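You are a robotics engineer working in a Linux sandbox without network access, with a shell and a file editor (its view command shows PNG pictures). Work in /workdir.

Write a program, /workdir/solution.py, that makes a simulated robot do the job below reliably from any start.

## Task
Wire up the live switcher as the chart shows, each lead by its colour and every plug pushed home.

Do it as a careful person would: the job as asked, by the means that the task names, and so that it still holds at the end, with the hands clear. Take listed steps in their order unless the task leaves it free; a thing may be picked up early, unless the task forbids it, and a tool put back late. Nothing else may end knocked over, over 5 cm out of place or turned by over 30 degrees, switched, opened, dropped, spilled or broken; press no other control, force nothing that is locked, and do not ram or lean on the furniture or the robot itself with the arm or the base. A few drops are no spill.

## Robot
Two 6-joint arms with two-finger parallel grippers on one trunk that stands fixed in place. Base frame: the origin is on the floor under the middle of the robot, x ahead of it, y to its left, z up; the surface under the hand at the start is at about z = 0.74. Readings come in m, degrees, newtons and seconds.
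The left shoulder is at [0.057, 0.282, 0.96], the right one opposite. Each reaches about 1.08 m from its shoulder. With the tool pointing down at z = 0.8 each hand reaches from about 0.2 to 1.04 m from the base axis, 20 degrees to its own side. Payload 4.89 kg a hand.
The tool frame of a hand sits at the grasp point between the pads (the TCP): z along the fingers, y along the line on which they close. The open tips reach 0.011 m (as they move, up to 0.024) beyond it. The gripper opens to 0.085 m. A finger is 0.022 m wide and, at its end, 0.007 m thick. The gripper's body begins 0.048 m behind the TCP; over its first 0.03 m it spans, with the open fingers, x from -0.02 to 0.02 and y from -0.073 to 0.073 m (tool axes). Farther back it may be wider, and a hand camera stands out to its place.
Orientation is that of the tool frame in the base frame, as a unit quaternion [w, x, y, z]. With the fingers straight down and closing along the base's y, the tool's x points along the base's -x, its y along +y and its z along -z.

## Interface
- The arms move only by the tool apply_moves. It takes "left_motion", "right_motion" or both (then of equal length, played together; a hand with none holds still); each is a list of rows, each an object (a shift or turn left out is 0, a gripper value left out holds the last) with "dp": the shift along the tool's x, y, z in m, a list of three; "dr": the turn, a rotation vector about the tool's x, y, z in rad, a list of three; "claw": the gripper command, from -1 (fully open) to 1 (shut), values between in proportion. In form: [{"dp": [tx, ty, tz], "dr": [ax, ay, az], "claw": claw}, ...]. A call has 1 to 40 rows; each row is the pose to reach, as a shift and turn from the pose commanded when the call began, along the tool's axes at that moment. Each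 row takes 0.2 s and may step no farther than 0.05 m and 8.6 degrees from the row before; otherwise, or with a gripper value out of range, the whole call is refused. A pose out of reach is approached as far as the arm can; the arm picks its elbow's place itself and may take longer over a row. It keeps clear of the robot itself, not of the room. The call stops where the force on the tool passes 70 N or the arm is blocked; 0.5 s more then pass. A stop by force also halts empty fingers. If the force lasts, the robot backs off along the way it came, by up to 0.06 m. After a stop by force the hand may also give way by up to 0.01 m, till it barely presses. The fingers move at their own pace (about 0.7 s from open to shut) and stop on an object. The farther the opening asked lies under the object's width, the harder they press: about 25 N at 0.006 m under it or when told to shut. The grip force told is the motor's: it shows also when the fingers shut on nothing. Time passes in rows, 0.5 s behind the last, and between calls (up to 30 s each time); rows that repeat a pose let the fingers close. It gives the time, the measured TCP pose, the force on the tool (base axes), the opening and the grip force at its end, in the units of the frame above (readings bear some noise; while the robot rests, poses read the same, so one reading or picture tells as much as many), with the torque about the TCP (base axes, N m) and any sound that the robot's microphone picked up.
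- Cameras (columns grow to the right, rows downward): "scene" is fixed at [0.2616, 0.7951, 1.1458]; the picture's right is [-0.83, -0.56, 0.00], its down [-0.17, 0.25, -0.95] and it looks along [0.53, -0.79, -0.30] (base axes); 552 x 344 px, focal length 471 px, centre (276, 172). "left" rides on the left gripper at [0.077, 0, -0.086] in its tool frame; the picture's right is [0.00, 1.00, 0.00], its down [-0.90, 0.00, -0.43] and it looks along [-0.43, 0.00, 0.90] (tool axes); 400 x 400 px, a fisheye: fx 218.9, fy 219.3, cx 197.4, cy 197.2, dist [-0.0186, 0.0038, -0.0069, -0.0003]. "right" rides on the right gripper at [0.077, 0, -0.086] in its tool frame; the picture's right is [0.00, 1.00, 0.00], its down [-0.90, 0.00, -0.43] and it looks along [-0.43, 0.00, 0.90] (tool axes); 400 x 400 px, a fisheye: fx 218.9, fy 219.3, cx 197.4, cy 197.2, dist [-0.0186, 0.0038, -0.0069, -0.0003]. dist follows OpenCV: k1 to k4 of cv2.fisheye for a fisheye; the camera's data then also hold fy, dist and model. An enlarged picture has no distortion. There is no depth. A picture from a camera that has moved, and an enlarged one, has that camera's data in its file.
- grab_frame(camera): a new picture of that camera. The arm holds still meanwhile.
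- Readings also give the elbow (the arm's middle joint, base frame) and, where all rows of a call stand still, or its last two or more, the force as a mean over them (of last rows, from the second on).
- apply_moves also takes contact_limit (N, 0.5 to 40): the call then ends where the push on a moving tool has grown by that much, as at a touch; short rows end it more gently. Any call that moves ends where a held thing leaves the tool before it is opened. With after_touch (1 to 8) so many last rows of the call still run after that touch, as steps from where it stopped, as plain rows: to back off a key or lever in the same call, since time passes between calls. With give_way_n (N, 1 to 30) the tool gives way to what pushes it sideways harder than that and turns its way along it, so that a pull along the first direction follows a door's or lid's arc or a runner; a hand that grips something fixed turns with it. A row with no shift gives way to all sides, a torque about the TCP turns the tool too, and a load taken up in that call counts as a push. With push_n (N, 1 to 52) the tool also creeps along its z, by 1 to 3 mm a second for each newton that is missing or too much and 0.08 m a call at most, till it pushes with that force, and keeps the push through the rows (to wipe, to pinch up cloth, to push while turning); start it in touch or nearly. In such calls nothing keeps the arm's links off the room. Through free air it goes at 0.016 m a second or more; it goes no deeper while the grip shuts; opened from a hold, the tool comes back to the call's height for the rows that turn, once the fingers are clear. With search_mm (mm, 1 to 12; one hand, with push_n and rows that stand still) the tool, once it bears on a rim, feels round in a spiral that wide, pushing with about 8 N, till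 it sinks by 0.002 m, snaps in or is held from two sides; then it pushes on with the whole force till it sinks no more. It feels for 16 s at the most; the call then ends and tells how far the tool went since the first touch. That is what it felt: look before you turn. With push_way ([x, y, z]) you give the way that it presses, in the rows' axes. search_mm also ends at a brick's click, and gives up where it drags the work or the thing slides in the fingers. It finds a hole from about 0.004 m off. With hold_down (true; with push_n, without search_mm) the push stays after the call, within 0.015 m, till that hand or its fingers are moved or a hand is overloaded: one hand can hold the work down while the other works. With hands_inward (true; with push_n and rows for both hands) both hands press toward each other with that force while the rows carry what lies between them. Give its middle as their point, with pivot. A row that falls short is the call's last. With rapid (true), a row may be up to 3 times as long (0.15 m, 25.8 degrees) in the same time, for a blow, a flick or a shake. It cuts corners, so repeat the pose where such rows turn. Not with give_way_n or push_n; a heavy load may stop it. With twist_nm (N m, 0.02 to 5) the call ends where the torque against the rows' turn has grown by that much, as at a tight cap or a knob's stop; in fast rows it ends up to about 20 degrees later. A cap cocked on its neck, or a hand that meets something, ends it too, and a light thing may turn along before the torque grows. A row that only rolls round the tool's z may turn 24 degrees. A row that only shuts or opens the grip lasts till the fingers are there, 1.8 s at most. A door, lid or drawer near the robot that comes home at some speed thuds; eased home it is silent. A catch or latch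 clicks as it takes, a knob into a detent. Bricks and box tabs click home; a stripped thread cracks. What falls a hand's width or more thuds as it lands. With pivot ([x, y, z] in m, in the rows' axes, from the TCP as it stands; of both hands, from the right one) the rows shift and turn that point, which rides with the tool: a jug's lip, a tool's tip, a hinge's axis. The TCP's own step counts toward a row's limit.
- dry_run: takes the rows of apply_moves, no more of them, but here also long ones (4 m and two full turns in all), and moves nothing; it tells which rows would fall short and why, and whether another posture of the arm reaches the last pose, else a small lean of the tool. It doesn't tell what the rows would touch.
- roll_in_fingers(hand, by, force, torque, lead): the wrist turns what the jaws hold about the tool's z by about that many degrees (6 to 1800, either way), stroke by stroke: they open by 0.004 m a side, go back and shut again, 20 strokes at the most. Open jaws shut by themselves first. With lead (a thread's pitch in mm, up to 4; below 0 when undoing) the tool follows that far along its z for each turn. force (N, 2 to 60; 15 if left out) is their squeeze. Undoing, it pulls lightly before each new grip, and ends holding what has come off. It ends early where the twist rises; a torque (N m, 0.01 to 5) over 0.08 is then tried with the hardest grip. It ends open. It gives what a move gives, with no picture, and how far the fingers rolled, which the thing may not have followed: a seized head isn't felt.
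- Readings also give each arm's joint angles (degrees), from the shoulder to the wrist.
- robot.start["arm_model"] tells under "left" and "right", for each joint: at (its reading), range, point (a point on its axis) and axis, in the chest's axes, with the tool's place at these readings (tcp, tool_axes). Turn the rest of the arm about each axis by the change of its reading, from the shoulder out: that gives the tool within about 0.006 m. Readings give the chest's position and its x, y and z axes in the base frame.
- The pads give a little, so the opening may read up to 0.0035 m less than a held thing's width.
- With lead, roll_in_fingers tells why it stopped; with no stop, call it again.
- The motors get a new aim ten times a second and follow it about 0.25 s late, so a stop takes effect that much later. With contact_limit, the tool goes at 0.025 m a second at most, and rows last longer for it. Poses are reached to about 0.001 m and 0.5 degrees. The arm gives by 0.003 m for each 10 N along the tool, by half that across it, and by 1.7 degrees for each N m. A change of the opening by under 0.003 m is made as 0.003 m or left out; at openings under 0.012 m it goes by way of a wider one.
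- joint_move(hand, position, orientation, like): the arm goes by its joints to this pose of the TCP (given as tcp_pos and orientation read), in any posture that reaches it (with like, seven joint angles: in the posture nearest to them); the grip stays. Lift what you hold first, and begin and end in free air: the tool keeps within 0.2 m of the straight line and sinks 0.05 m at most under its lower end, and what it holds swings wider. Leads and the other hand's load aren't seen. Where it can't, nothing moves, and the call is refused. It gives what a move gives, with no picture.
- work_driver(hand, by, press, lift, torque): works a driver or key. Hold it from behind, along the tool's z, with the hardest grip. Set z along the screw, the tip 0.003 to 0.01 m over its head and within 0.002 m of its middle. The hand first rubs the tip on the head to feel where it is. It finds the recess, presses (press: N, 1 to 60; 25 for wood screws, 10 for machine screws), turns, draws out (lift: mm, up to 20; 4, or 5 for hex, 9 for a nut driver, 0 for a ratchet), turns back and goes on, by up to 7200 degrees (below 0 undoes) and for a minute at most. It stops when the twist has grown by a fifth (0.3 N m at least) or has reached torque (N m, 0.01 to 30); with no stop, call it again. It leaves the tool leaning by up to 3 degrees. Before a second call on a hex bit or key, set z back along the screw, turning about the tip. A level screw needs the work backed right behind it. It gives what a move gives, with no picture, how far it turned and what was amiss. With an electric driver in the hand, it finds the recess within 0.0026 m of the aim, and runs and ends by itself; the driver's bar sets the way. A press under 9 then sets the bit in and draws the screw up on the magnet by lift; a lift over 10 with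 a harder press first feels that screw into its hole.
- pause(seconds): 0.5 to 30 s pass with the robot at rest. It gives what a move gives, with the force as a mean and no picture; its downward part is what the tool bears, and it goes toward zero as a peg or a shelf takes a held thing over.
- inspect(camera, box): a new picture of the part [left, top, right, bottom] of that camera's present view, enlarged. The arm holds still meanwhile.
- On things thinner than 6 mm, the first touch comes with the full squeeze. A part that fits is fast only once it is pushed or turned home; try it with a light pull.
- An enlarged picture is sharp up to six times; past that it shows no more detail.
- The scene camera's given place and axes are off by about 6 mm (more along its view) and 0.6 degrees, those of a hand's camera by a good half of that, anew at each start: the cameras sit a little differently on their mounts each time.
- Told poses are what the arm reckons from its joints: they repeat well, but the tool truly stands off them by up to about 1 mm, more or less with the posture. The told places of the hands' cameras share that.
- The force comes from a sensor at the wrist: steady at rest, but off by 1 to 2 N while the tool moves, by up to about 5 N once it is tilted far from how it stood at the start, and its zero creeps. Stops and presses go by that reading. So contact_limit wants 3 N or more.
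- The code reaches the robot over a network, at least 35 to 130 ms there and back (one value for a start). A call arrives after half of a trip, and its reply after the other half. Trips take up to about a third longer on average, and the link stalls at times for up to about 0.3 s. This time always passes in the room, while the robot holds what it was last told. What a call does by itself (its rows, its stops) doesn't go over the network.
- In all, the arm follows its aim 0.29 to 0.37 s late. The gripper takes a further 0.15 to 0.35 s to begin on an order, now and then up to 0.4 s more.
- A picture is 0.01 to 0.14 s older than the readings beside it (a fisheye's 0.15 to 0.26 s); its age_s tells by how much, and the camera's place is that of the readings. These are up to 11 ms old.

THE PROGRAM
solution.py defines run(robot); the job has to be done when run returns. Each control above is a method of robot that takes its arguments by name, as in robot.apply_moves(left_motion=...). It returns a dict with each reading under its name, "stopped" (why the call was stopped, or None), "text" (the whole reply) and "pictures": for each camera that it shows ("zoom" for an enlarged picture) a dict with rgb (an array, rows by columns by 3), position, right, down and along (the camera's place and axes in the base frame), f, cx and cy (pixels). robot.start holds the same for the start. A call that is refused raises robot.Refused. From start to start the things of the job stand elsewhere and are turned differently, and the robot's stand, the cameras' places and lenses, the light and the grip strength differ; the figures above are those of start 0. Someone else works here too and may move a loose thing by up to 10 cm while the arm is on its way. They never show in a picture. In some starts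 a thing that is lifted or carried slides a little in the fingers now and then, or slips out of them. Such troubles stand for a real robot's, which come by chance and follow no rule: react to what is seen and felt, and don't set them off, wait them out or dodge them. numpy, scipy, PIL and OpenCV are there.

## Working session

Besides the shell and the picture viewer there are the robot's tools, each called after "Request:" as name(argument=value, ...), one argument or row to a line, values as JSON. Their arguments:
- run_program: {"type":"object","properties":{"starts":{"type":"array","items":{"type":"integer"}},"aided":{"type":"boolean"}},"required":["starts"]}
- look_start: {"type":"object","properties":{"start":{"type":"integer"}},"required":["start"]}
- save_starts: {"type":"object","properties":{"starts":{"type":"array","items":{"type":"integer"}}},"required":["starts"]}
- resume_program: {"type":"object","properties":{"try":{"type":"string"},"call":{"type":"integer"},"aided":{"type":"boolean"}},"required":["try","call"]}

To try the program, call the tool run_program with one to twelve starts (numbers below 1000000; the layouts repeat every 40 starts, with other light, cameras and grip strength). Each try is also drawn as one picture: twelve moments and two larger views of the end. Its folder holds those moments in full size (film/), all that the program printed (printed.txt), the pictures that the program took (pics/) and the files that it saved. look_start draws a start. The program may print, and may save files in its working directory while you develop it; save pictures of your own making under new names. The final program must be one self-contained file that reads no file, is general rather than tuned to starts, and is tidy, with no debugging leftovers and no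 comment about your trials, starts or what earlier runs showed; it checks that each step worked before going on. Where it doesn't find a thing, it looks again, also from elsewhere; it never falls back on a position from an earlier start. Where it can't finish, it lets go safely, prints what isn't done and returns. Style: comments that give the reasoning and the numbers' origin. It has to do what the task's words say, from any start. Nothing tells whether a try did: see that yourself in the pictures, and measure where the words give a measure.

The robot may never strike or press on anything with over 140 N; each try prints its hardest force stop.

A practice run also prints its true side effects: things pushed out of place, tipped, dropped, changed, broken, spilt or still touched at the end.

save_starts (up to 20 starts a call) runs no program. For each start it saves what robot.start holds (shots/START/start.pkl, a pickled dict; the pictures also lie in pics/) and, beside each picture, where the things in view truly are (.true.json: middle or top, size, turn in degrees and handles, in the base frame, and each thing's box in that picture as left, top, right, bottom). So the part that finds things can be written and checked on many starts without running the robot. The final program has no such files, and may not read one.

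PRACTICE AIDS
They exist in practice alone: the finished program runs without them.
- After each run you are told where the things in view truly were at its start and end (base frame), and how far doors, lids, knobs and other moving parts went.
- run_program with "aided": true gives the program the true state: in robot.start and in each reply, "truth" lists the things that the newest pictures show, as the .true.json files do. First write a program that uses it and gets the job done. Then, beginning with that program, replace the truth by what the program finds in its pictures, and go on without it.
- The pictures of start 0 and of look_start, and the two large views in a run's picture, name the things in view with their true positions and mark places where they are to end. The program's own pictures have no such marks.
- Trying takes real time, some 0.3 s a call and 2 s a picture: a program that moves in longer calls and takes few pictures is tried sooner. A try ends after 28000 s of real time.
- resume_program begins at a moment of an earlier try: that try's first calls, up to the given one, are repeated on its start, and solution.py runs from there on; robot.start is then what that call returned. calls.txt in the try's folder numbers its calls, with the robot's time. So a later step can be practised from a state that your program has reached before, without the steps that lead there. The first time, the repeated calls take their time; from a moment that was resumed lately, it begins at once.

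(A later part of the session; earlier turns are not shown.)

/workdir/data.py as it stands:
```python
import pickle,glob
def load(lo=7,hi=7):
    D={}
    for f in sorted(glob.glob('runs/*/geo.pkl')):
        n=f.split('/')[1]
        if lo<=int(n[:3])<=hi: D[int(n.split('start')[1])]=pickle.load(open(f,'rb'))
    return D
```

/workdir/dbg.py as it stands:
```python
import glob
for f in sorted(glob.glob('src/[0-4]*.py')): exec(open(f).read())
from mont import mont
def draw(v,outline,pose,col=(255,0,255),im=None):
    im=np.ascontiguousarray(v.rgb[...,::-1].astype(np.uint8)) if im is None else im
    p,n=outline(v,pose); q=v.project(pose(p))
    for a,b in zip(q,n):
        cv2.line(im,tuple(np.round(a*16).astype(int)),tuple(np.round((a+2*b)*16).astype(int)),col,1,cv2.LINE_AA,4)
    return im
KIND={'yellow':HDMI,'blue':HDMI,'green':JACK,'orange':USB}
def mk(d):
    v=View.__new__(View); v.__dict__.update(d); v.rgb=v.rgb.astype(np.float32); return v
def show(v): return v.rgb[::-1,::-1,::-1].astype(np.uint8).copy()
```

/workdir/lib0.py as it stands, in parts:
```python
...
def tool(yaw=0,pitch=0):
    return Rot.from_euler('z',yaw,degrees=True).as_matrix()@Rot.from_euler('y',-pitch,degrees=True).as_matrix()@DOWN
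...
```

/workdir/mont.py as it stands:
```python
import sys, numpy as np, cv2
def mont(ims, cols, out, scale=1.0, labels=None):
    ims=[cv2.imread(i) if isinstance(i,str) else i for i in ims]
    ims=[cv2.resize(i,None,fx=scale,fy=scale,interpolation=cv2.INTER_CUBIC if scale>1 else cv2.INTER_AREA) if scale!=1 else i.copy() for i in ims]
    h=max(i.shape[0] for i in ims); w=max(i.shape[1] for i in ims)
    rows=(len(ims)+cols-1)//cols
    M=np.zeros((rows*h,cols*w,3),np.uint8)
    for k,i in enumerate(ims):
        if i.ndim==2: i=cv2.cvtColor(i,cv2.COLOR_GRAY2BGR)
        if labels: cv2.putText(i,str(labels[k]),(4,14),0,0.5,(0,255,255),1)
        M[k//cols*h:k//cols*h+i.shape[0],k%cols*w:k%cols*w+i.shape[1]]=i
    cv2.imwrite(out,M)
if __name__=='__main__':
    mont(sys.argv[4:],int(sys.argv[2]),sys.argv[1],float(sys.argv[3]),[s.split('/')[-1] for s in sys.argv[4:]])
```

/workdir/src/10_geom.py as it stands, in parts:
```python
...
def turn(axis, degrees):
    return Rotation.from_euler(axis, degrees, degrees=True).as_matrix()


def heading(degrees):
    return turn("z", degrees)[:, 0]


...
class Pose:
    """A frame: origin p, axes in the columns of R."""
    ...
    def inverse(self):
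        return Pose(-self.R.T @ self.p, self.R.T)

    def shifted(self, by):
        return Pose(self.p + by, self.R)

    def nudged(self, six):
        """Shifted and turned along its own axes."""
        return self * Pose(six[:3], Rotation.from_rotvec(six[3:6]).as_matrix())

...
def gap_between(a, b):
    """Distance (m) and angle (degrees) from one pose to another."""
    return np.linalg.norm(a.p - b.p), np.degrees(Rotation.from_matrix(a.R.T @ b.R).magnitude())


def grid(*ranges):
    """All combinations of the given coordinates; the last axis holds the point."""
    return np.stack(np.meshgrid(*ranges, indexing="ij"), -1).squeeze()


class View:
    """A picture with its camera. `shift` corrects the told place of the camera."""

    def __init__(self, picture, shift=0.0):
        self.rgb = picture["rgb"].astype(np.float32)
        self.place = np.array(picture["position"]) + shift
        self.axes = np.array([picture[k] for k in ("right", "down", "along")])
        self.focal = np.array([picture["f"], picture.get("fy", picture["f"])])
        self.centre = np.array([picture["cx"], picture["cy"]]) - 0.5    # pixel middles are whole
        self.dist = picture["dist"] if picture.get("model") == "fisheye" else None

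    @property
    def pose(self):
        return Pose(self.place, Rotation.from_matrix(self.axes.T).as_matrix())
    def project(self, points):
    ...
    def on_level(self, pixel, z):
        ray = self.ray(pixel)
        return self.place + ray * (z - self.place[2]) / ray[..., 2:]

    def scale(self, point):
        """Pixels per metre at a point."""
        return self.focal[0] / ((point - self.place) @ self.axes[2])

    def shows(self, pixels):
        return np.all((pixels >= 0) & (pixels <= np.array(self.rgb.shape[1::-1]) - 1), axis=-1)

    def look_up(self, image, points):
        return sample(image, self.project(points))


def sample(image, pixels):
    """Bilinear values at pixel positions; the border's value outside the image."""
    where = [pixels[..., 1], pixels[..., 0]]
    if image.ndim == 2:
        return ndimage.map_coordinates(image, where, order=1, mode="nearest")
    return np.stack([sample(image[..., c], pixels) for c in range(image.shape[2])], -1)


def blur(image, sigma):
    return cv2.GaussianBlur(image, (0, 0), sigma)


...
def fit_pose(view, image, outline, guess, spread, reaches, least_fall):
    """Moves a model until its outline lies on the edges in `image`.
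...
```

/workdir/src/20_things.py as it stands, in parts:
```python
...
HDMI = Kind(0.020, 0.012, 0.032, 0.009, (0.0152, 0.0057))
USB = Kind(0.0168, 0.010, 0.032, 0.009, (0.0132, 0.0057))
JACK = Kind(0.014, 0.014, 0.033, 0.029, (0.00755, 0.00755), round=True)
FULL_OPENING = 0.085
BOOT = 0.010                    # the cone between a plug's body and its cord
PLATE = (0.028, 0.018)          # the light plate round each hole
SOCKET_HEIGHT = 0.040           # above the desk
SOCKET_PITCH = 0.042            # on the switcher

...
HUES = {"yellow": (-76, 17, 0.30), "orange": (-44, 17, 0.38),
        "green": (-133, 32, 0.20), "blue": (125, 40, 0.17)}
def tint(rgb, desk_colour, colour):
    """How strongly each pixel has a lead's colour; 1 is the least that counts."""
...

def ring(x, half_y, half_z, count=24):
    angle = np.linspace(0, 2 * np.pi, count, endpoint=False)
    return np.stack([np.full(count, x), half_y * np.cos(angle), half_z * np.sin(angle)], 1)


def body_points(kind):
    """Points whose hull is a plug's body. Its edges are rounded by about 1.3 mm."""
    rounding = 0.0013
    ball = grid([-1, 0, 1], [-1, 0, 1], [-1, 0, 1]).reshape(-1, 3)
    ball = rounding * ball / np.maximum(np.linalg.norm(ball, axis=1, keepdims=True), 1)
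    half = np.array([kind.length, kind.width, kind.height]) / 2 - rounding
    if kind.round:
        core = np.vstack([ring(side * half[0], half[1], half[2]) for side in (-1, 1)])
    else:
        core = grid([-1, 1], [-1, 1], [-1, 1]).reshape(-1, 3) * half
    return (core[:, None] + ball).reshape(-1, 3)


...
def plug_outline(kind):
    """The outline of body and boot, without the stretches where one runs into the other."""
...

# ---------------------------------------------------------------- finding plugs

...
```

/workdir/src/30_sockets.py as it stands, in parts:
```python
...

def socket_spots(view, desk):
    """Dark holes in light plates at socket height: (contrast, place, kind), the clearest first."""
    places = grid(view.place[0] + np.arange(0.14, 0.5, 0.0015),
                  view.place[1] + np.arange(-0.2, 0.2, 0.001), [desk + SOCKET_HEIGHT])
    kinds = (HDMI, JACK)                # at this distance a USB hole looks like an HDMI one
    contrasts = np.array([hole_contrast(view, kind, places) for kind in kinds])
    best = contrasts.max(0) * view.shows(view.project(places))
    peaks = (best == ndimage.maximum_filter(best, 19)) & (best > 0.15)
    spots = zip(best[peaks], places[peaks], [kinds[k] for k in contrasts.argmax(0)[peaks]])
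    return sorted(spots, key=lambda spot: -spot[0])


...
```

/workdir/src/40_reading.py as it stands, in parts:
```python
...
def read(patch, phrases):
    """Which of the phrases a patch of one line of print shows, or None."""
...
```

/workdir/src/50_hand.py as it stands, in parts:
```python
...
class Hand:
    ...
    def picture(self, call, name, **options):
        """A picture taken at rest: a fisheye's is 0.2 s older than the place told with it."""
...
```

```bash
cd /workdir && cat > t12.py <<'E'
from dbg import *
import data
D=data.load(7,7)
ims=[];L=[]
for s in (3,13,19,21,25,8):
    d=D[s]
    for side,vd,tp in d['survey']:
        v=View(vd)
        pl=grid(np.arange(0.95,0.56,-0.0012),np.arange(0.3,-0.3,-0.0012)+v.place[1],[.745])
        ims.append(np.uint8(v.look_up(v.rgb,pl))[...,::-1]); L.append(f'{s} {side}')
print(v.place)
mont(ims[:12],4,'v/a.png',.8,L)
E
python3 t12.py; cat t1.py
```

```text
[ 0.6532 -0.2813  1.0573]
exec(open('src/10_geom.py').read())
from data import *; from mont import mont
D=load()
im=np.zeros((900,1400,3),np.uint8)
for s in D:
  for h,c,(p,R) in D[s]['fingers']:
    v=View(c); T=Pose(p,R)
    print(s,h,T.inverse()(v.place).round(4),(v.axes@R)[2].round(2),c['f'],end=' | ')
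    for k,sg in enumerate((-1,1)):
        G=grid(np.arange(-.0225,.0225,5e-5),[sg*.04255],np.arange(-.015,.02,5e-5))
        g=v.look_up(v.rgb.mean(2),T(G))
        if s==0 and h=='left': im[:,k*700:k*700+700]=g[...,None]
        e=cv2.Canny(blur(np.log(g+5)*80,3).astype(np.uint8),8,20)
        if s in (1,3,6,8): im[:,k*700:k*700+700][e>0]=[(255,0,0),(0,255,0),(0,0,255),(255,255,0),(0,255,255)][s%5]
im[::100,::3]=255; im[::3,::100]=255
cv2.imwrite('v/a.png',im)
print()
for s in D:
  o=''
  for h,c,_ in D[s]['survey']:
    v=View(c); G=grid(np.arange(.68,.8,.005),v.place[1]+np.arange(-.15,.15,.005),[.74]); tab=np.median(v.look_up(v.rgb,G).reshape(-1,3),0)
    o+=' T%s'%tab.astype(int)
    seen=set()
    for t in D[s]['truth']:
        if 'plug' in t['name'] and (t['name'][0] in 'yg')==(h=='left') and t['name'] not in seen:
            seen.add(t['name']); col=v.look_up(v.rgb,np.array([t['centre']])-[0.008*(t['name'][0]=='g'),0,0])[0]
            l=np.log((col+8)/(tab+8)); o+=' %s%s(%.2f %.2f)'%(t['name'][0],col.astype(int),l[0]-l[1],l[2]-l[1])
  print(o)
```

View /workdir/v/a.png

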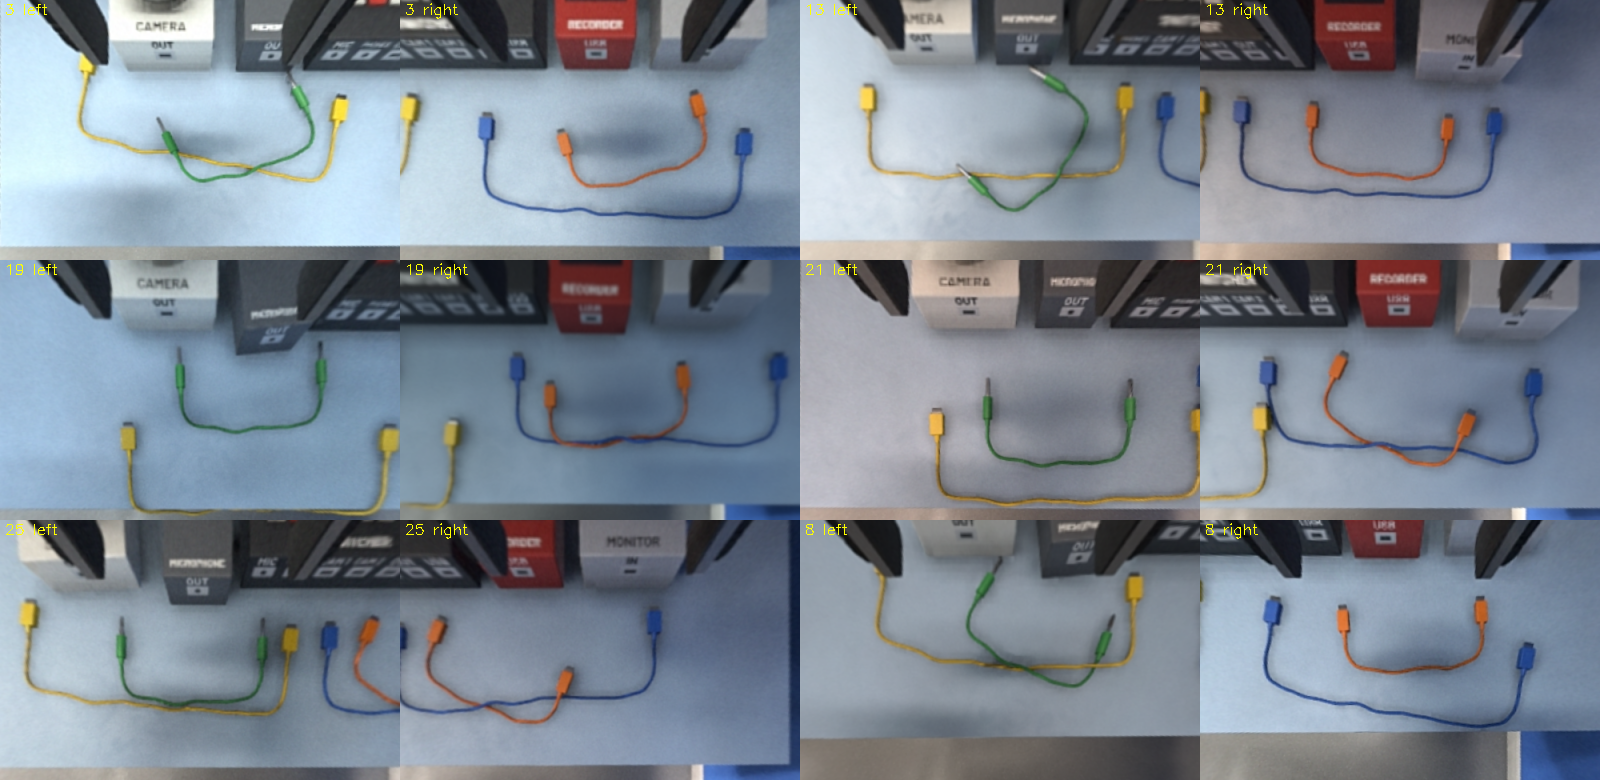

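```bash
cd /workdir && cp -r src src_old && python3 - <<'E'
import re
s=open('src/10_geom.py').read()
s=s.replace('''    """A picture with its camera. `shift` corrects the told place of the camera."""

    def __init__(self, picture, shift=0.0):
        self.rgb = picture["rgb"].astype(np.float32)
''','''    """A picture with its camera. `shift` corrects the told place of the camera."""

    def __init__(self, picture, shift=0.0, desk_colour=None):
        self.rgb, self.desk_colour = picture["rgb"].astype(np.float32), desk_colour
''')
open('src/10_geom.py','w').write(s)

s=open('src/20_things.py').read()
s=s.replace('''FULL_OPENING = 0.085
BOOT = 0.010                    # the cone between a plug's body and its cord
PLATE = (0.028, 0.018)          # the light plate round each hole
''','''BOOT = 0.010                    # the cone between a plug's body and its cord
CORD = 0.005                    # thick
DESK = 0.74                     # as told
''')
a=s.index('def ring(')
s=s[:a]+'''def lead_tint(view, *colours):
    """1 where a pixel surely shows a lead of one of these colours, 0 where it doesn't."""
    strongest = np.max([tint(view.rgb, view.desk_colour, colour) for colour in colours], 0)
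    return np.clip(2 * strongest - 1.5, 0, 1)


'''+s[a:]
a=s.index('def body_points'); b=s.index('    half = np.array([kind.length')
s=s[:a]+'''def body_points(kind):
    """Points whose hull is a plug's body. Its edges are rounded by about 1.6 mm."""
    rounding = 0.0016
    ball = rounding * np.vstack([ring(np.sin(a), np.cos(a), np.cos(a), 12) for a in np.radians(range(-90, 91, 30))])
'''+s[b:]
a=s.index('# ---------------------------------------------------------------- finding plugs')
s=s[:a]+'''# ---------------------------------------------------------------- finding plugs and cords

CELL = 0.0015           # of the maps of the desk; about one pixel of a hand's camera at 0.3 m


def desk_map(view, height):
    """The places that a hand's camera overlooks, and which of them are in its picture."""
    places = grid(view.place[0] + np.arange(-0.15, 0.36, CELL),
                  view.place[1] + np.arange(-0.36, 0.36, CELL), [DESK + height])
    return places, view.shows(view.project(places))


def strip_mean(field, yaw, length, aside, width):
    """A map's mean over a strip that runs along `yaw`, `aside` of each cell."""
    along, across, _ = np.moveaxis(CELL * grid(np.arange(-18, 19), np.arange(-18, 19), [0]) @ turn("z", yaw), -1, 0)
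    mask = np.float32((np.abs(along) < length / 2) & (np.abs(across - aside) < width / 2))
    return cv2.filter2D(np.float32(field), -1, mask / mask.sum())


def plug_spots(view, colour, kind):
    """Where a lead swells to a plug's size, with bare desk on both sides; the clearest first."""
    places, shown = desk_map(view, kind.height / 2)
    lead = np.where(shown, np.clip(view.look_up(tint(view.rgb, view.desk_colour, colour), places) - 0.6, 0, 1), 1)
    score = 0.0
    for yaw in range(0, 180, 15):
        flanks = [strip_mean(lead, yaw, 0.9 * kind.length, side * 0.3 * kind.width, 0.004) for side in (-1, 1)]
        beside = [strip_mean(lead, yaw, 0.9 * kind.length, side * (kind.width / 2 + 0.008), 0.005) for side in (-1, 1)]
        score = np.maximum(score, np.minimum(*flanks) - np.maximum(*beside))
    score = blur(score, 1.0)
    peaks = (score == ndimage.maximum_filter(score, 25)) & (score > 0.5) & shown     # a cord scores 0.4
    return places[peaks][np.argsort(-score[peaks])]


def cord_spots(view, colour):
    """Stretches of a cord with room for a finger on both sides, as poses with x along the cord."""
    places, shown = desk_map(view, CORD / 2)
    cord = view.look_up(lead_tint(view, colour), places) * shown
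    taken = np.where(shown, view.look_up(lead_tint(view, *HUES), places), 1)
    yaws = np.arange(-90, 90, 10)
    scores = np.array([strip_mean(cord, yaw, 0.026, 0, 0.004)
                       - 2 * np.maximum(*(strip_mean(taken, yaw, 0.026, side * 0.012, 0.011) for side in (-1, 1)))
                       for yaw in yaws])
    score = blur(scores.max(0), 0.8)
    peaks = (score == ndimage.maximum_filter(score, 5)) & (score > 0.5)
    return [Pose(place, turn("z", yaw)) for place, yaw in zip(places[peaks], yaws[scores.argmax(0)[peaks]])]


def best_shift(view, coloured, outline, pose, shifts):
    """For each shift of a plug, how much more coloured the picture is inside its outline than outside."""
    points, normals = (part[::2] for part in outline(view, pose))
    pixels, band = view.project(pose(points) + shifts[:, None]), 0.0014 * view.scale(pose.p) * normals
    return np.mean(sample(coloured, pixels - band) - sample(coloured, pixels + band), 1)


def fit_plug(view, colour, kind, outline, guess, spread):
    """Refines a plug's pose. Edges are sought in a measure of colour that is linear in the light,
    so that blur doesn't move them, and capped, so that shading on the plug makes none."""
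    direction, level = np.radians(HUES[colour][0]), view.rgb / view.desk_colour
    chroma = level @ [np.cos(direction), -np.cos(direction) - np.sin(direction), np.sin(direction)]
    full = np.percentile(view.look_up(chroma, guess(0.6 * body_points(kind))), 70)
    if full < 0.03:
        return guess, 0.0
    return fit_pose(view, np.minimum(chroma / full, 0.7), outline, guess, spread,
                    (0.003, 0.002, 0.001, 0.0006, 0.0004), 0.08)


def find_plug(view, colour, kind, near, yaws=range(0, 360, 8)):
    """The pose of a level plug within 0.012 m of a place, and the share of its outline that is seen."""
    coloured, outline, trials = blur(lead_tint(view, colour), 1.0), plug_outline(kind), []
    steps = np.arange(-0.012, 0.0121, 0.0015)
    shifts = grid(steps, steps, [0.0]).reshape(-1, 3)
    for yaw in yaws:
        pose = Pose(near, turn("z", yaw))
        score = best_shift(view, coloured, outline, pose, shifts)
        trials.append((score.max(), pose.shifted(shifts[score.argmax()])))
    trials.sort(key=lambda trial: -trial[0])
    # A plug that rests on a cord stands a few millimetres higher and tips by some degrees.
    spread = [0.004, 0.004, 0.002, 1e-6 if kind.round else 0.1, 0.06, 0.15]
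    fits = [fit_plug(view, colour, kind, outline, pose, spread) for score, pose in trials[:4] if score > 0.3]
    return max(fits, key=lambda fit: fit[1], default=(trials[0][1], 0.0))


def held_plug(view, colour, kind, tool, grasped):
    """A plug's pose in the tool's frame. Between the pads it can only slide and tip."""
    def ends(view, pose):       # the flanks lie in the pads' shadow
        points, normals = whole(view, pose)
        lit = np.abs(points[:, 0]) > kind.length / 2 - 0.004
        return points[lit], normals[lit]

    coloured, whole, trials = blur(lead_tint(view, colour), 1.0), plug_outline(kind), []
    steps = np.arange(-0.015, 0.0151, 0.0015)
    shifts = grid(steps, [0.0], steps).reshape(-1, 3) @ tool.R.T
    for tipped in np.radians(np.arange(-35, 36, 5)):
        pose = tool * grasped.nudged([0, 0, 0, 0, tipped, 0])
        score = best_shift(view, coloured, whole, pose, shifts)
        trials.append((score.max(), pose.shifted(shifts[score.argmax()])))
    spread = [0.003, 0.0007, 0.003, 1e-6 if kind.round else 0.01, 0.06, 0.015]
    kept, slipped = (fit_plug(view, colour, kind, ends, guess, spread)
                     for guess in (tool * grasped, max(trials, key=lambda trial: trial[0])[1]))
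    # The distance from the camera shows least, so the pose at the grasp holds unless a slip is plain.
    pose, share = slipped if slipped[1] > kept[1] + 0.1 else kept
    return tool.inverse() * pose, share
'''
s=s.replace('best_shift','outline_contrast')
open('src/20_things.py','w').write(s)
s=open('src/30_sockets.py').read()
s=s.replace('socket_spots(view, desk)','socket_spots(view)').replace('[desk + SOCKET_HEIGHT]','[DESK + SOCKET_HEIGHT]')
open('src/30_sockets.py','w').write(s)
E
cat > t13.py <<'E'
from dbg import *
import data,pickle,time
D=data.load(7,7); OFF=pickle.load(open('off.pkl','rb'))
E=[];ims=[];L=[]
t0=time.time()
for s,d in D.items():
    dc={}
    for side,vd,tp in d['survey']:
        v=View(vd); G=grid(np.arange(.68,.8,.005),v.place[1]+np.arange(-.15,.15,.005),[.74]); dc[side]=np.median(v.look_up(v.rgb,G).reshape(-1,3),0)
    for side,vd,(p,R) in d['plug']:
        v=View(vd,R@OFF[s,side],dc[side]); c=v.on_level(np.array([199.5,199.5]),.746)
        t=min([t for t in d['truth'] if 'plug' in t['name']],key=lambda t:np.linalg.norm(np.array(t['centre'])-c))
        col=t['name'].split()[0]; k=KIND[col]; yaw=t['yaw']+90
        near=np.array(t['centre'])-heading(yaw)*(k.tip-BOOT)/2; near[2]=.74+k.height/2
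        po,sh=find_plug(v,col,k,near+[.003,-.002,0])
        e=(po([(k.tip-BOOT)/2,0,0])-t['centre'])*1000; ey=(po.yaw-yaw+180)%360-180
        E.append([*e,ey,sh])
        if sh<.62 or np.abs(e).max()>2.5 or abs(ey)>4: print(s,col,t['centre'],e.round(1),round(ey),round(sh,2),t['tilt']); ims.append(draw(v,plug_outline(k),po)[::-1,::-1].copy()); L.append(f'{s} {sh:.2f}')
E=np.array(E); print(E.mean(0).round(2),E.std(0).round(2),len(E),(time.time()-t0)/len(E))
if ims: mont(ims[:12],4,'v/a.png',.8,L)
E
python3 t13.py
```

```text
0 yellow [0.843, 0.443, 0.746] [ 3.1 -0.3 -0.7] -1 0.99 90
1 yellow [0.733, 0.483, 0.746] [ 3.9  2.9 -0.3] 0 0.98 90
11 yellow [0.804, -0.113, 0.746] [ 3.   0.9 -0.6] 1 0.96 90
11 blue [0.797, -0.559, 0.746] [-1.8  4.3 -0.5] 1 0.82 90
11 orange [0.752, -0.419, 0.745] [ 0.5  2.6 -0.9] 0 0.79 90
13 yellow [0.796, 0.414, 0.746] [ 2.5  3.  -0.3] 1 0.98 90
13 yellow [0.798, 0.025, 0.746] [ 3.   1.1 -1.5] -1 0.94 90
16 yellow [0.814, 0.427, 0.746] [ 5.1  1.5 -0.6] 0 0.97 90
16 yellow [0.766, 0.04, 0.746] [ 3.1 -0.5 -1.7] -1 0.98 90
16 green [0.71, 0.323, 0.748] [ 4.5  1.  -1.3] -2 0.93 82
16 green [0.73, 0.127, 0.747] [ 3.   0.2 -1. ] -1 0.92 90
16 blue [0.763, -0.022, 0.746] [ 2.6  1.7 -0.6] -1 0.98 90
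19 yellow [0.686, 0.326, 0.748] [-0.5  1.  -2.7] 0 0.95 90
3 yellow [0.862, 0.387, 0.746] [-0.3  0.2 -0.3] 0 0.56 90
8 yellow [0.887, 0.391, 0.746] [-3.  -0.5  0. ] 0 0.0 90
8 blue [0.812, -0.096, 0.746] [ 0.3  3.7 -0.6] 1 0.98 90
[ 0.76 -0.   -0.61 -0.06  0.94] [1.35 1.29 0.6  0.65 0.12] 96 0.16853217532237372
```

```bash
cd /workdir && sed -i 's/if sh<.62 or np.abs(e).max()>2.5 or abs(ey)>4/if sh<.8/' t13.py && python3 t13.py; cat > t14.py <<'E'
from dbg import *
import pickle
V=pickle.load(open('runs/012_start0/views.pkl','rb')); K={'HDMI':HDMI,'USB':USB,'JACK':JACK}
DC={'left':np.array([173.6,204.6,244]),'right':np.array([160.9,180.9,218])}
lastn=0;rng=np.random.default_rng(0)
for t,n,d,k in V:
    if t!='held': continue
    v=mk(d); kind=K[k['kind']]; tool=Pose(*k['tool'])
    if n-lastn>10: first=Pose(*k['expected'])
    lastn=n
    col={'USB':'orange','JACK':'green'}.get(k['kind'],'blue' if 170<n<220 else 'yellow'); v.desk_colour=DC['left' if col in('yellow','green') else 'right']
    o=[]
    for sl in ([0]*6,[.005,0,0,0,0,0],[0,0,.003,0,.2,0],[-.008,0,.002,0,-.3,0]):
        po,sh=held_plug(v,col,kind,tool,first.nudged(np.array(sl,float))); e=first.inverse()*po
        o.append(f"{sh:.2f} {e.p[0]*1000:.1f},{e.p[2]*1000:.1f} p{np.degrees(Rotation.from_matrix(e.R).as_rotvec()[1]):.1f}")
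    print(n,col[0],' | '.join(o))
E
python3 t14.py
```

```text
11 green [0.785, 0.226, 0.747] [ 0.7 -0.5 -0.9] -1 0.69 90
11 blue [0.773, -0.17, 0.746] [ 2.4 -2.4 -1. ] 0 0.73 90
11 orange [0.836, -0.226, 0.745] [ 0.7 -1.9 -0.8] 1 0.77 90
11 orange [0.752, -0.419, 0.745] [ 0.5  2.6 -0.9] 0 0.79 90
3 yellow [0.862, 0.387, 0.746] [-0.3  0.2 -0.3] 0 0.56 90
8 yellow [0.887, 0.391, 0.746] [-3.  -0.5  0. ] 0 0.0 90
[ 0.76 -0.   -0.61 -0.06  0.94] [1.35 1.29 0.6  0.65 0.12] 96 0.17488064616918564
59 o 0.97 -0.7,1.4 p-0.2 | 0.97 -1.5,2.1 p0.4 | 0.87 -2.0,2.5 p1.1 | 0.97 -1.2,1.8 p0.1
61 o 0.94 -1.0,1.7 p-0.1 | 0.95 -1.6,2.1 p0.4 | 0.90 -2.0,2.5 p0.9 | 0.98 -1.4,2.0 p0.1
87 g 0.88 -0.4,0.2 p0.2 | 0.83 -1.7,1.5 p1.6 | 0.63 -0.4,3.0 p11.2 | 0.43 -3.8,2.1 p-2.0
89 g 0.90 -0.5,0.3 p0.1 | 0.88 -1.8,1.5 p1.6 | 0.58 -0.3,2.9 p11.4 | 0.34 -7.3,2.3 p-17.0
113 o 0.95 -1.5,2.6 p-0.7 | 0.94 -0.7,2.0 p-1.4 | 0.94 -1.6,2.7 p-0.7 | 0.95 -2.2,3.2 p-0.1
115 o 0.97 -1.6,2.6 p-0.7 | 0.95 -0.6,1.8 p-1.6 | 0.94 -1.8,2.8 p-0.7 | 0.90 -2.3,3.2 p-0.2
146 g 0.88 -0.1,0.0 p-0.8 | 0.79 0.2,-0.3 p-1.1 | 0.88 -0.6,0.5 p-0.1 | 0.83 -1.7,1.5 p1.2
148 g 0.79 -0.2,0.1 p-0.6 | 0.86 -0.4,0.3 p-0.4 | 0.47 -0.6,2.9 p10.8 | 0.48 -4.0,2.5 p-1.9
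172 b 0.88 0.2,0.7 p0.8 | 0.77 2.6,-1.3 p-1.2 | 0.63 1.2,2.5 p11.7 | 0.58 -4.9,4.9 p5.1
174 b 0.84 0.3,0.6 p0.7 | 0.80 2.6,-1.3 p-1.1 | 0.78 -1.3,1.9 p2.3 | 0.57 -3.7,3.8 p4.2
177 b 0.94 0.4,0.5 p0.6 | 0.83 2.5,-1.2 p-1.2 | 0.65 1.0,2.6 p11.5 | 0.55 -5.0,4.9 p5.0
180 b 0.93 0.5,0.5 p0.6 | 0.82 2.4,-1.1 p-1.0 | 0.72 1.3,2.4 p11.6 | 0.57 -4.9,4.9 p5.1
204 b 0.90 1.5,-0.5 p-0.0 | 0.92 2.1,-1.0 p-0.6 | 0.58 0.9,2.5 p11.5 | 0.57 -3.4,3.4 p4.0
207 b 0.88 1.5,-0.5 p-0.1 | 0.93 2.2,-1.0 p-0.7 | 0.69 0.8,2.7 p12.0 | 0.66 -3.5,3.5 p4.1
210 b 0.87 1.3,-0.4 p0.1 | 0.92 2.6,-1.4 p-1.0 | 0.66 1.0,2.4 p11.6 | 0.60 -3.5,3.5 p4.0
231 y 0.79 0.5,-0.4 p-0.3 | 0.92 1.9,-1.6 p-1.7 | 0.71 0.3,2.3 p10.6 | 0.58 -2.2,1.7 p1.9
233 y 0.77 0.7,-0.5 p-0.5 | 0.85 2.2,-1.7 p-1.7 | 0.68 0.5,2.3 p11.2 | 0.60 -3.3,2.7 p2.9
235 y 0.77 0.4,-0.3 p-0.5 | 0.83 2.3,-1.8 p-2.1 | 0.66 0.5,2.4 p11.8 | 0.60 -3.4,2.8 p2.7
255 y 0.93 0.4,-0.5 p-0.2 | 0.77 -1.4,0.9 p1.2 | 0.69 -0.0,2.0 p10.1 | 0.60 -4.4,3.5 p3.9
257 y 0.87 0.5,-0.6 p-0.1 | 0.93 1.2,-1.2 p-0.8 | 0.71 0.0,2.1 p10.4 | 0.60 -4.5,3.5 p3.8
```

View /workdir/v/a.png

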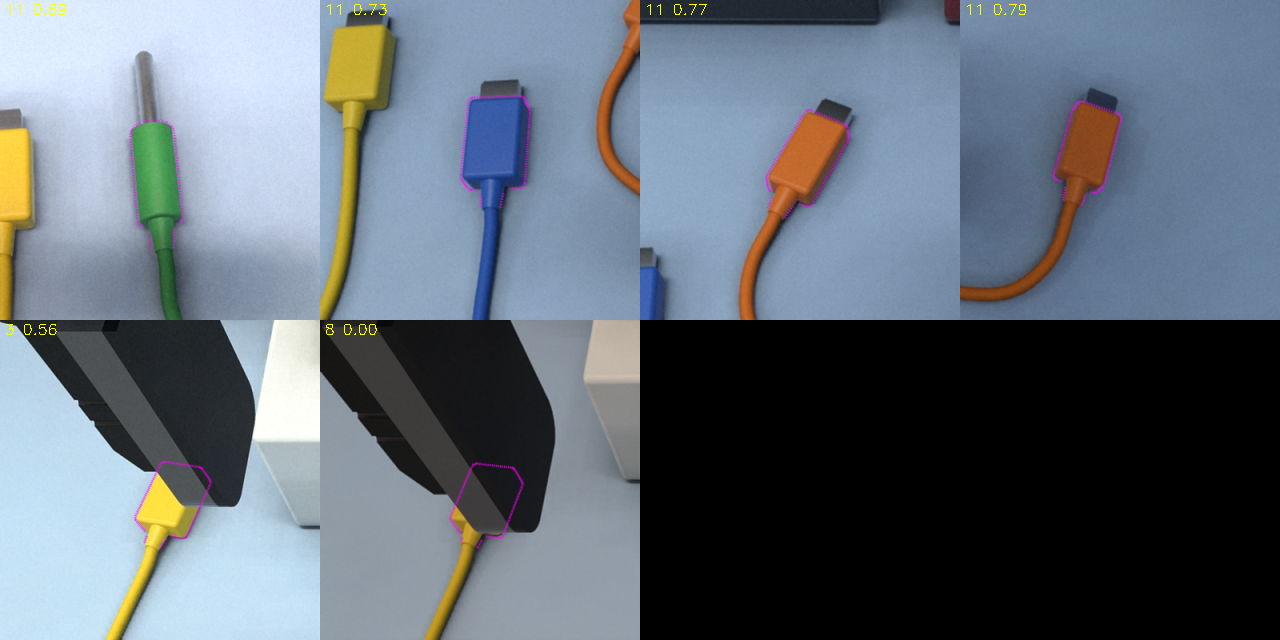

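```bash
cd /workdir && python3 - <<'E'
s=open('src/20_things.py').read()
a=s.index('    coloured, whole, trials = blur')
s=s[:a]+'''    coloured, whole = blur(lead_tint(view, colour), 1.0), plug_outline(kind)
    spread = [0.003, 0.0007, 0.003, 1e-6 if kind.round else 0.01, 0.06, 0.015]
    pose, share = fit_plug(view, colour, kind, ends, tool * grasped, spread)
    # The distance from the camera shows least, so the pose at the grasp holds unless a slip is plain.
    to_beat, steps = share + 0.1, np.arange(-0.015, 0.0151, 0.0015)
    shifts = grid(steps, [0.0], steps).reshape(-1, 3) @ tool.R.T
    for tipped in np.radians(np.arange(-36, 37, 4)) if share < 0.85 else ():
        guess = tool * grasped.nudged([0, 0, 0, 0, tipped, 0])
        guess = guess.shifted(shifts[outline_contrast(view, coloured, ends, guess, shifts).argmax()])
        slipped, seen = fit_plug(view, colour, kind, ends, guess, spread)
        if seen > to_beat:
            pose, share, to_beat = slipped, seen, seen
    return tool.inverse() * pose, share
'''
open('src/20_things.py','w').write(s)
E
time python3 t14.py
```

```text
59 o 0.97 -0.7,1.4 p-0.2 | 0.97 -1.5,2.1 p0.4 | 0.94 -1.8,2.3 p0.7 | 0.97 -0.8,1.5 p-0.2
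61 o 0.94 -1.0,1.7 p-0.1 | 0.95 -1.2,1.8 p0.1 | 0.94 -1.5,2.0 p0.3 | 0.85 -2.4,3.0 p2.0
87 g 0.88 -0.4,0.2 p0.2 | 0.71 2.7,-1.9 p-0.2 | 0.63 -0.4,3.0 p11.2 | 0.67 4.3,-5.2 p-12.6
89 g 0.90 -0.5,0.3 p0.1 | 0.79 6.6,-6.5 p-11.2 | 0.71 5.0,-5.5 p-11.9 | 0.63 4.2,-5.1 p-12.7
113 o 0.95 -1.5,2.6 p-0.7 | 0.91 0.6,1.0 p-2.5 | 0.97 -1.9,3.0 p-0.3 | 0.95 -0.2,1.6 p-1.9
115 o 0.97 -1.6,2.6 p-0.7 | 0.94 -0.6,1.8 p-1.6 | 0.94 -1.6,2.6 p-0.8 | 0.88 -0.0,1.4 p-2.0
146 g 0.88 -0.1,0.0 p-0.8 | 0.70 10.9,-10.2 p-19.1 | 0.77 8.3,-7.5 p-12.4 | 0.76 10.1,-9.4 p-16.6
148 g 0.79 -0.2,0.1 p-0.6 | 0.81 8.0,-7.3 p-11.8 | 0.74 11.7,-10.8 p-19.4 | 0.66 8.2,-8.1 p-16.9
172 b 0.88 0.2,0.7 p0.8 | 0.77 2.6,-1.3 p-1.2 | 0.86 -0.5,1.2 p1.4 | 0.93 0.3,0.6 p0.7
174 b 0.84 0.3,0.6 p0.7 | 0.80 2.6,-1.3 p-1.1 | 0.85 2.1,-0.9 p-0.8 | 0.91 0.2,0.6 p0.8
177 b 0.94 0.4,0.5 p0.6 | 0.83 2.5,-1.2 p-1.2 | 0.81 -0.3,1.1 p1.2 | 0.88 0.5,0.5 p0.5
180 b 0.93 0.5,0.5 p0.6 | 0.82 2.4,-1.1 p-1.0 | 0.84 -0.4,1.2 p1.7 | 0.97 0.5,0.5 p0.6
204 b 0.90 1.5,-0.5 p-0.0 | 0.92 2.1,-1.0 p-0.6 | 0.91 2.0,-0.9 p-0.4 | 0.86 1.5,-0.6 p-0.1
207 b 0.88 1.5,-0.5 p-0.1 | 0.93 2.2,-1.0 p-0.7 | 0.90 2.1,-1.0 p-0.7 | 0.97 3.2,-1.9 p-1.7
210 b 0.87 1.3,-0.4 p0.1 | 0.92 2.6,-1.4 p-1.0 | 0.90 2.0,-0.9 p-0.5 | 0.90 3.6,-2.2 p-2.0
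231 y 0.96 1.8,-1.5 p-1.7 | 0.92 1.9,-1.6 p-1.7 | 0.87 3.1,-2.6 p-3.0 | 0.85 2.0,-1.6 p-1.7
233 y 0.92 2.4,-1.9 p-2.1 | 0.85 2.2,-1.7 p-1.7 | 0.82 0.7,-0.6 p-0.6 | 0.94 2.1,-1.7 p-1.8
235 y 0.90 1.5,-1.2 p-1.6 | 0.83 2.3,-1.8 p-2.1 | 0.87 3.2,-2.6 p-3.3 | 0.90 2.0,-1.6 p-1.9
255 y 0.93 0.4,-0.5 p-0.2 | 0.96 0.6,-0.7 p-0.5 | 0.90 1.7,-1.7 p-1.6 | 0.92 0.2,-0.4 p-0.0
257 y 0.87 0.5,-0.6 p-0.1 | 0.93 1.2,-1.2 p-0.8 | 0.90 0.2,-0.3 p0.2 | 0.92 1.2,-1.2 p-1.4
real	0m20.678s
user	0m19.792s
sys	0m1.076s
```

```bash
cd /workdir && python3 - <<'E'
s=open('src/20_things.py').read()
a=s.index('    coloured, whole = blur')
s=s[:a]+'''    def merit(fit):             # the distance from the camera shows least, so a slip has to be plain
        distance, angle = gap_between(start, fit[0])
        return fit[1] - 15 * distance - 0.01 * angle

    coloured, whole, start = blur(lead_tint(view, colour), 1.0), plug_outline(kind), tool * grasped
    spread = [0.003, 0.0007, 0.003, 1e-6 if kind.round else 0.01, 0.06, 0.015]
    fits = [fit_plug(view, colour, kind, ends, start, spread)]
    if fits[0][1] < 0.85:
        sight = (start.p - view.place) / np.linalg.norm(start.p - view.place)
        shifts = np.arange(-0.014, 0.0141, 0.0007)[:, None] * np.cross(sight, tool.R[:, 1])
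        for tipped in np.radians(np.arange(-30, 31, 5)):
            for farther in (-0.004, 0, 0.004):
                guess = start.nudged([0, 0, 0, 0, tipped, 0]).shifted(farther * sight)
                guess = guess.shifted(shifts[outline_contrast(view, coloured, ends, guess, shifts).argmax()])
                fits.append(fit_plug(view, colour, kind, ends, guess, spread))
    pose, share = max(fits, key=merit)
    return tool.inverse() * pose, share
'''
open('src/20_things.py','w').write(s)
E
sed -i 's/\[0,0,.003,0,.2,0\]/[0,0,.003,0,.2,0],[0,0,.005,0,0,0]/' t14.py; time python3 t14.py
```

```text
59 o 0.97 -0.7,1.4 p-0.2 | 0.94 -0.8,1.5 p-0.1 | 0.95 -1.4,2.0 p0.4 | 0.98 -1.5,2.0 p0.4 | 0.97 -1.3,1.9 p0.2
61 o 0.94 -1.0,1.7 p-0.1 | 0.90 -0.9,1.6 p-0.1 | 0.97 -1.1,1.7 p-0.2 | 0.97 -1.6,2.1 p0.4 | 0.95 -1.5,2.0 p0.2
87 g 0.88 -0.4,0.2 p0.2 | 0.88 -0.5,0.3 p0.3 | 0.81 -1.3,1.1 p1.3 | 0.90 -1.4,1.2 p1.3 | 0.81 -2.0,1.8 p2.3
89 g 0.90 -0.5,0.3 p0.1 | 0.86 3.0,-2.9 p-4.4 | 0.90 0.1,-0.2 p-0.4 | 0.86 -1.4,1.2 p1.2 | 0.93 -1.0,0.7 p0.4
113 o 0.95 -1.5,2.6 p-0.7 | 0.95 -1.5,2.6 p-0.7 | 0.97 -1.5,2.6 p-0.8 | 0.97 -1.8,2.8 p-0.2 | 0.94 -1.8,2.9 p-0.4
115 o 0.97 -1.6,2.6 p-0.7 | 0.92 -1.4,2.5 p-0.9 | 0.95 -1.6,2.6 p-0.9 | 0.92 -2.1,3.0 p-0.4 | 0.94 -2.0,3.0 p-0.5
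146 g 0.88 -0.1,0.0 p-0.8 | 0.86 2.8,-2.6 p-4.6 | 0.86 -1.4,1.2 p0.9 | 0.86 1.2,-1.2 p-2.8 | 0.71 -2.4,2.2 p2.2
148 g 0.81 -0.2,0.1 p-0.6 | 0.76 -0.2,0.1 p-0.5 | 0.86 1.5,-1.4 p-2.8 | 0.86 0.1,-0.2 p-0.9 | 0.67 -2.4,2.2 p2.3
172 b 0.88 0.2,0.7 p0.8 | 0.90 0.3,0.6 p0.8 | 0.81 -0.2,1.0 p1.2 | 0.91 1.3,-0.3 p-0.1 | 0.84 -0.5,1.3 p1.6
174 b 0.87 0.3,0.6 p0.9 | 0.80 2.6,-1.3 p-1.1 | 0.83 -0.2,1.0 p1.3 | 0.87 1.1,-0.0 p0.2 | 0.83 -0.2,0.9 p1.1
177 b 0.94 0.4,0.5 p0.6 | 0.91 0.4,0.5 p0.6 | 0.96 1.5,-0.4 p-0.3 | 0.87 0.9,0.1 p0.2 | 0.86 0.1,0.8 p0.8
180 b 0.93 0.5,0.5 p0.6 | 0.96 0.4,0.5 p0.7 | 0.86 -0.1,1.0 p1.3 | 0.90 1.5,-0.3 p-0.2 | 0.91 -0.1,0.9 p0.9
204 b 0.90 1.5,-0.5 p-0.0 | 0.92 2.1,-1.0 p-0.6 | 0.90 2.3,-1.2 p-0.8 | 0.91 1.7,-0.7 p-0.1 | 0.88 1.2,-0.3 p0.2
207 b 0.88 1.5,-0.5 p-0.1 | 0.93 2.2,-1.0 p-0.7 | 0.95 2.1,-1.0 p-0.7 | 0.87 1.7,-0.6 p-0.2 | 0.86 1.2,-0.2 p0.2
210 b 0.87 1.3,-0.4 p0.1 | 0.92 2.6,-1.4 p-1.0 | 0.90 1.6,-0.6 p-0.0 | 0.93 2.7,-1.5 p-1.2 | 0.86 0.9,-0.0 p0.4
231 y 0.93 1.9,-1.6 p-1.8 | 0.92 1.9,-1.6 p-1.7 | 0.92 1.4,-1.1 p-0.8 | 0.89 0.8,-0.6 p-0.6 | 0.64 -1.0,0.8 p0.7
233 y 0.87 2.3,-1.9 p-2.0 | 0.93 2.1,-1.7 p-2.0 | 0.89 1.0,-0.7 p-0.5 | 0.89 0.9,-0.7 p-0.7 | 0.71 -0.5,0.4 p0.4
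235 y 0.92 1.9,-1.6 p-2.0 | 0.92 1.9,-1.6 p-2.0 | 0.93 1.1,-0.9 p-1.0 | 0.89 0.8,-0.7 p-0.9 | 0.62 -1.1,0.9 p0.6
255 y 0.93 0.4,-0.5 p-0.2 | 0.96 1.2,-1.2 p-1.0 | 0.94 0.5,-0.6 p-0.4 | 0.94 0.8,-0.9 p-0.5 | 0.92 -0.1,-0.1 p0.3
257 y 0.87 0.5,-0.6 p-0.1 | 0.93 1.2,-1.2 p-0.8 | 0.93 0.7,-0.7 p-0.2 | 0.92 0.7,-0.7 p-0.3 | 0.85 -0.2,-0.0 p0.4
real	0m51.851s
user	0m49.096s
sys	0m2.923s
```

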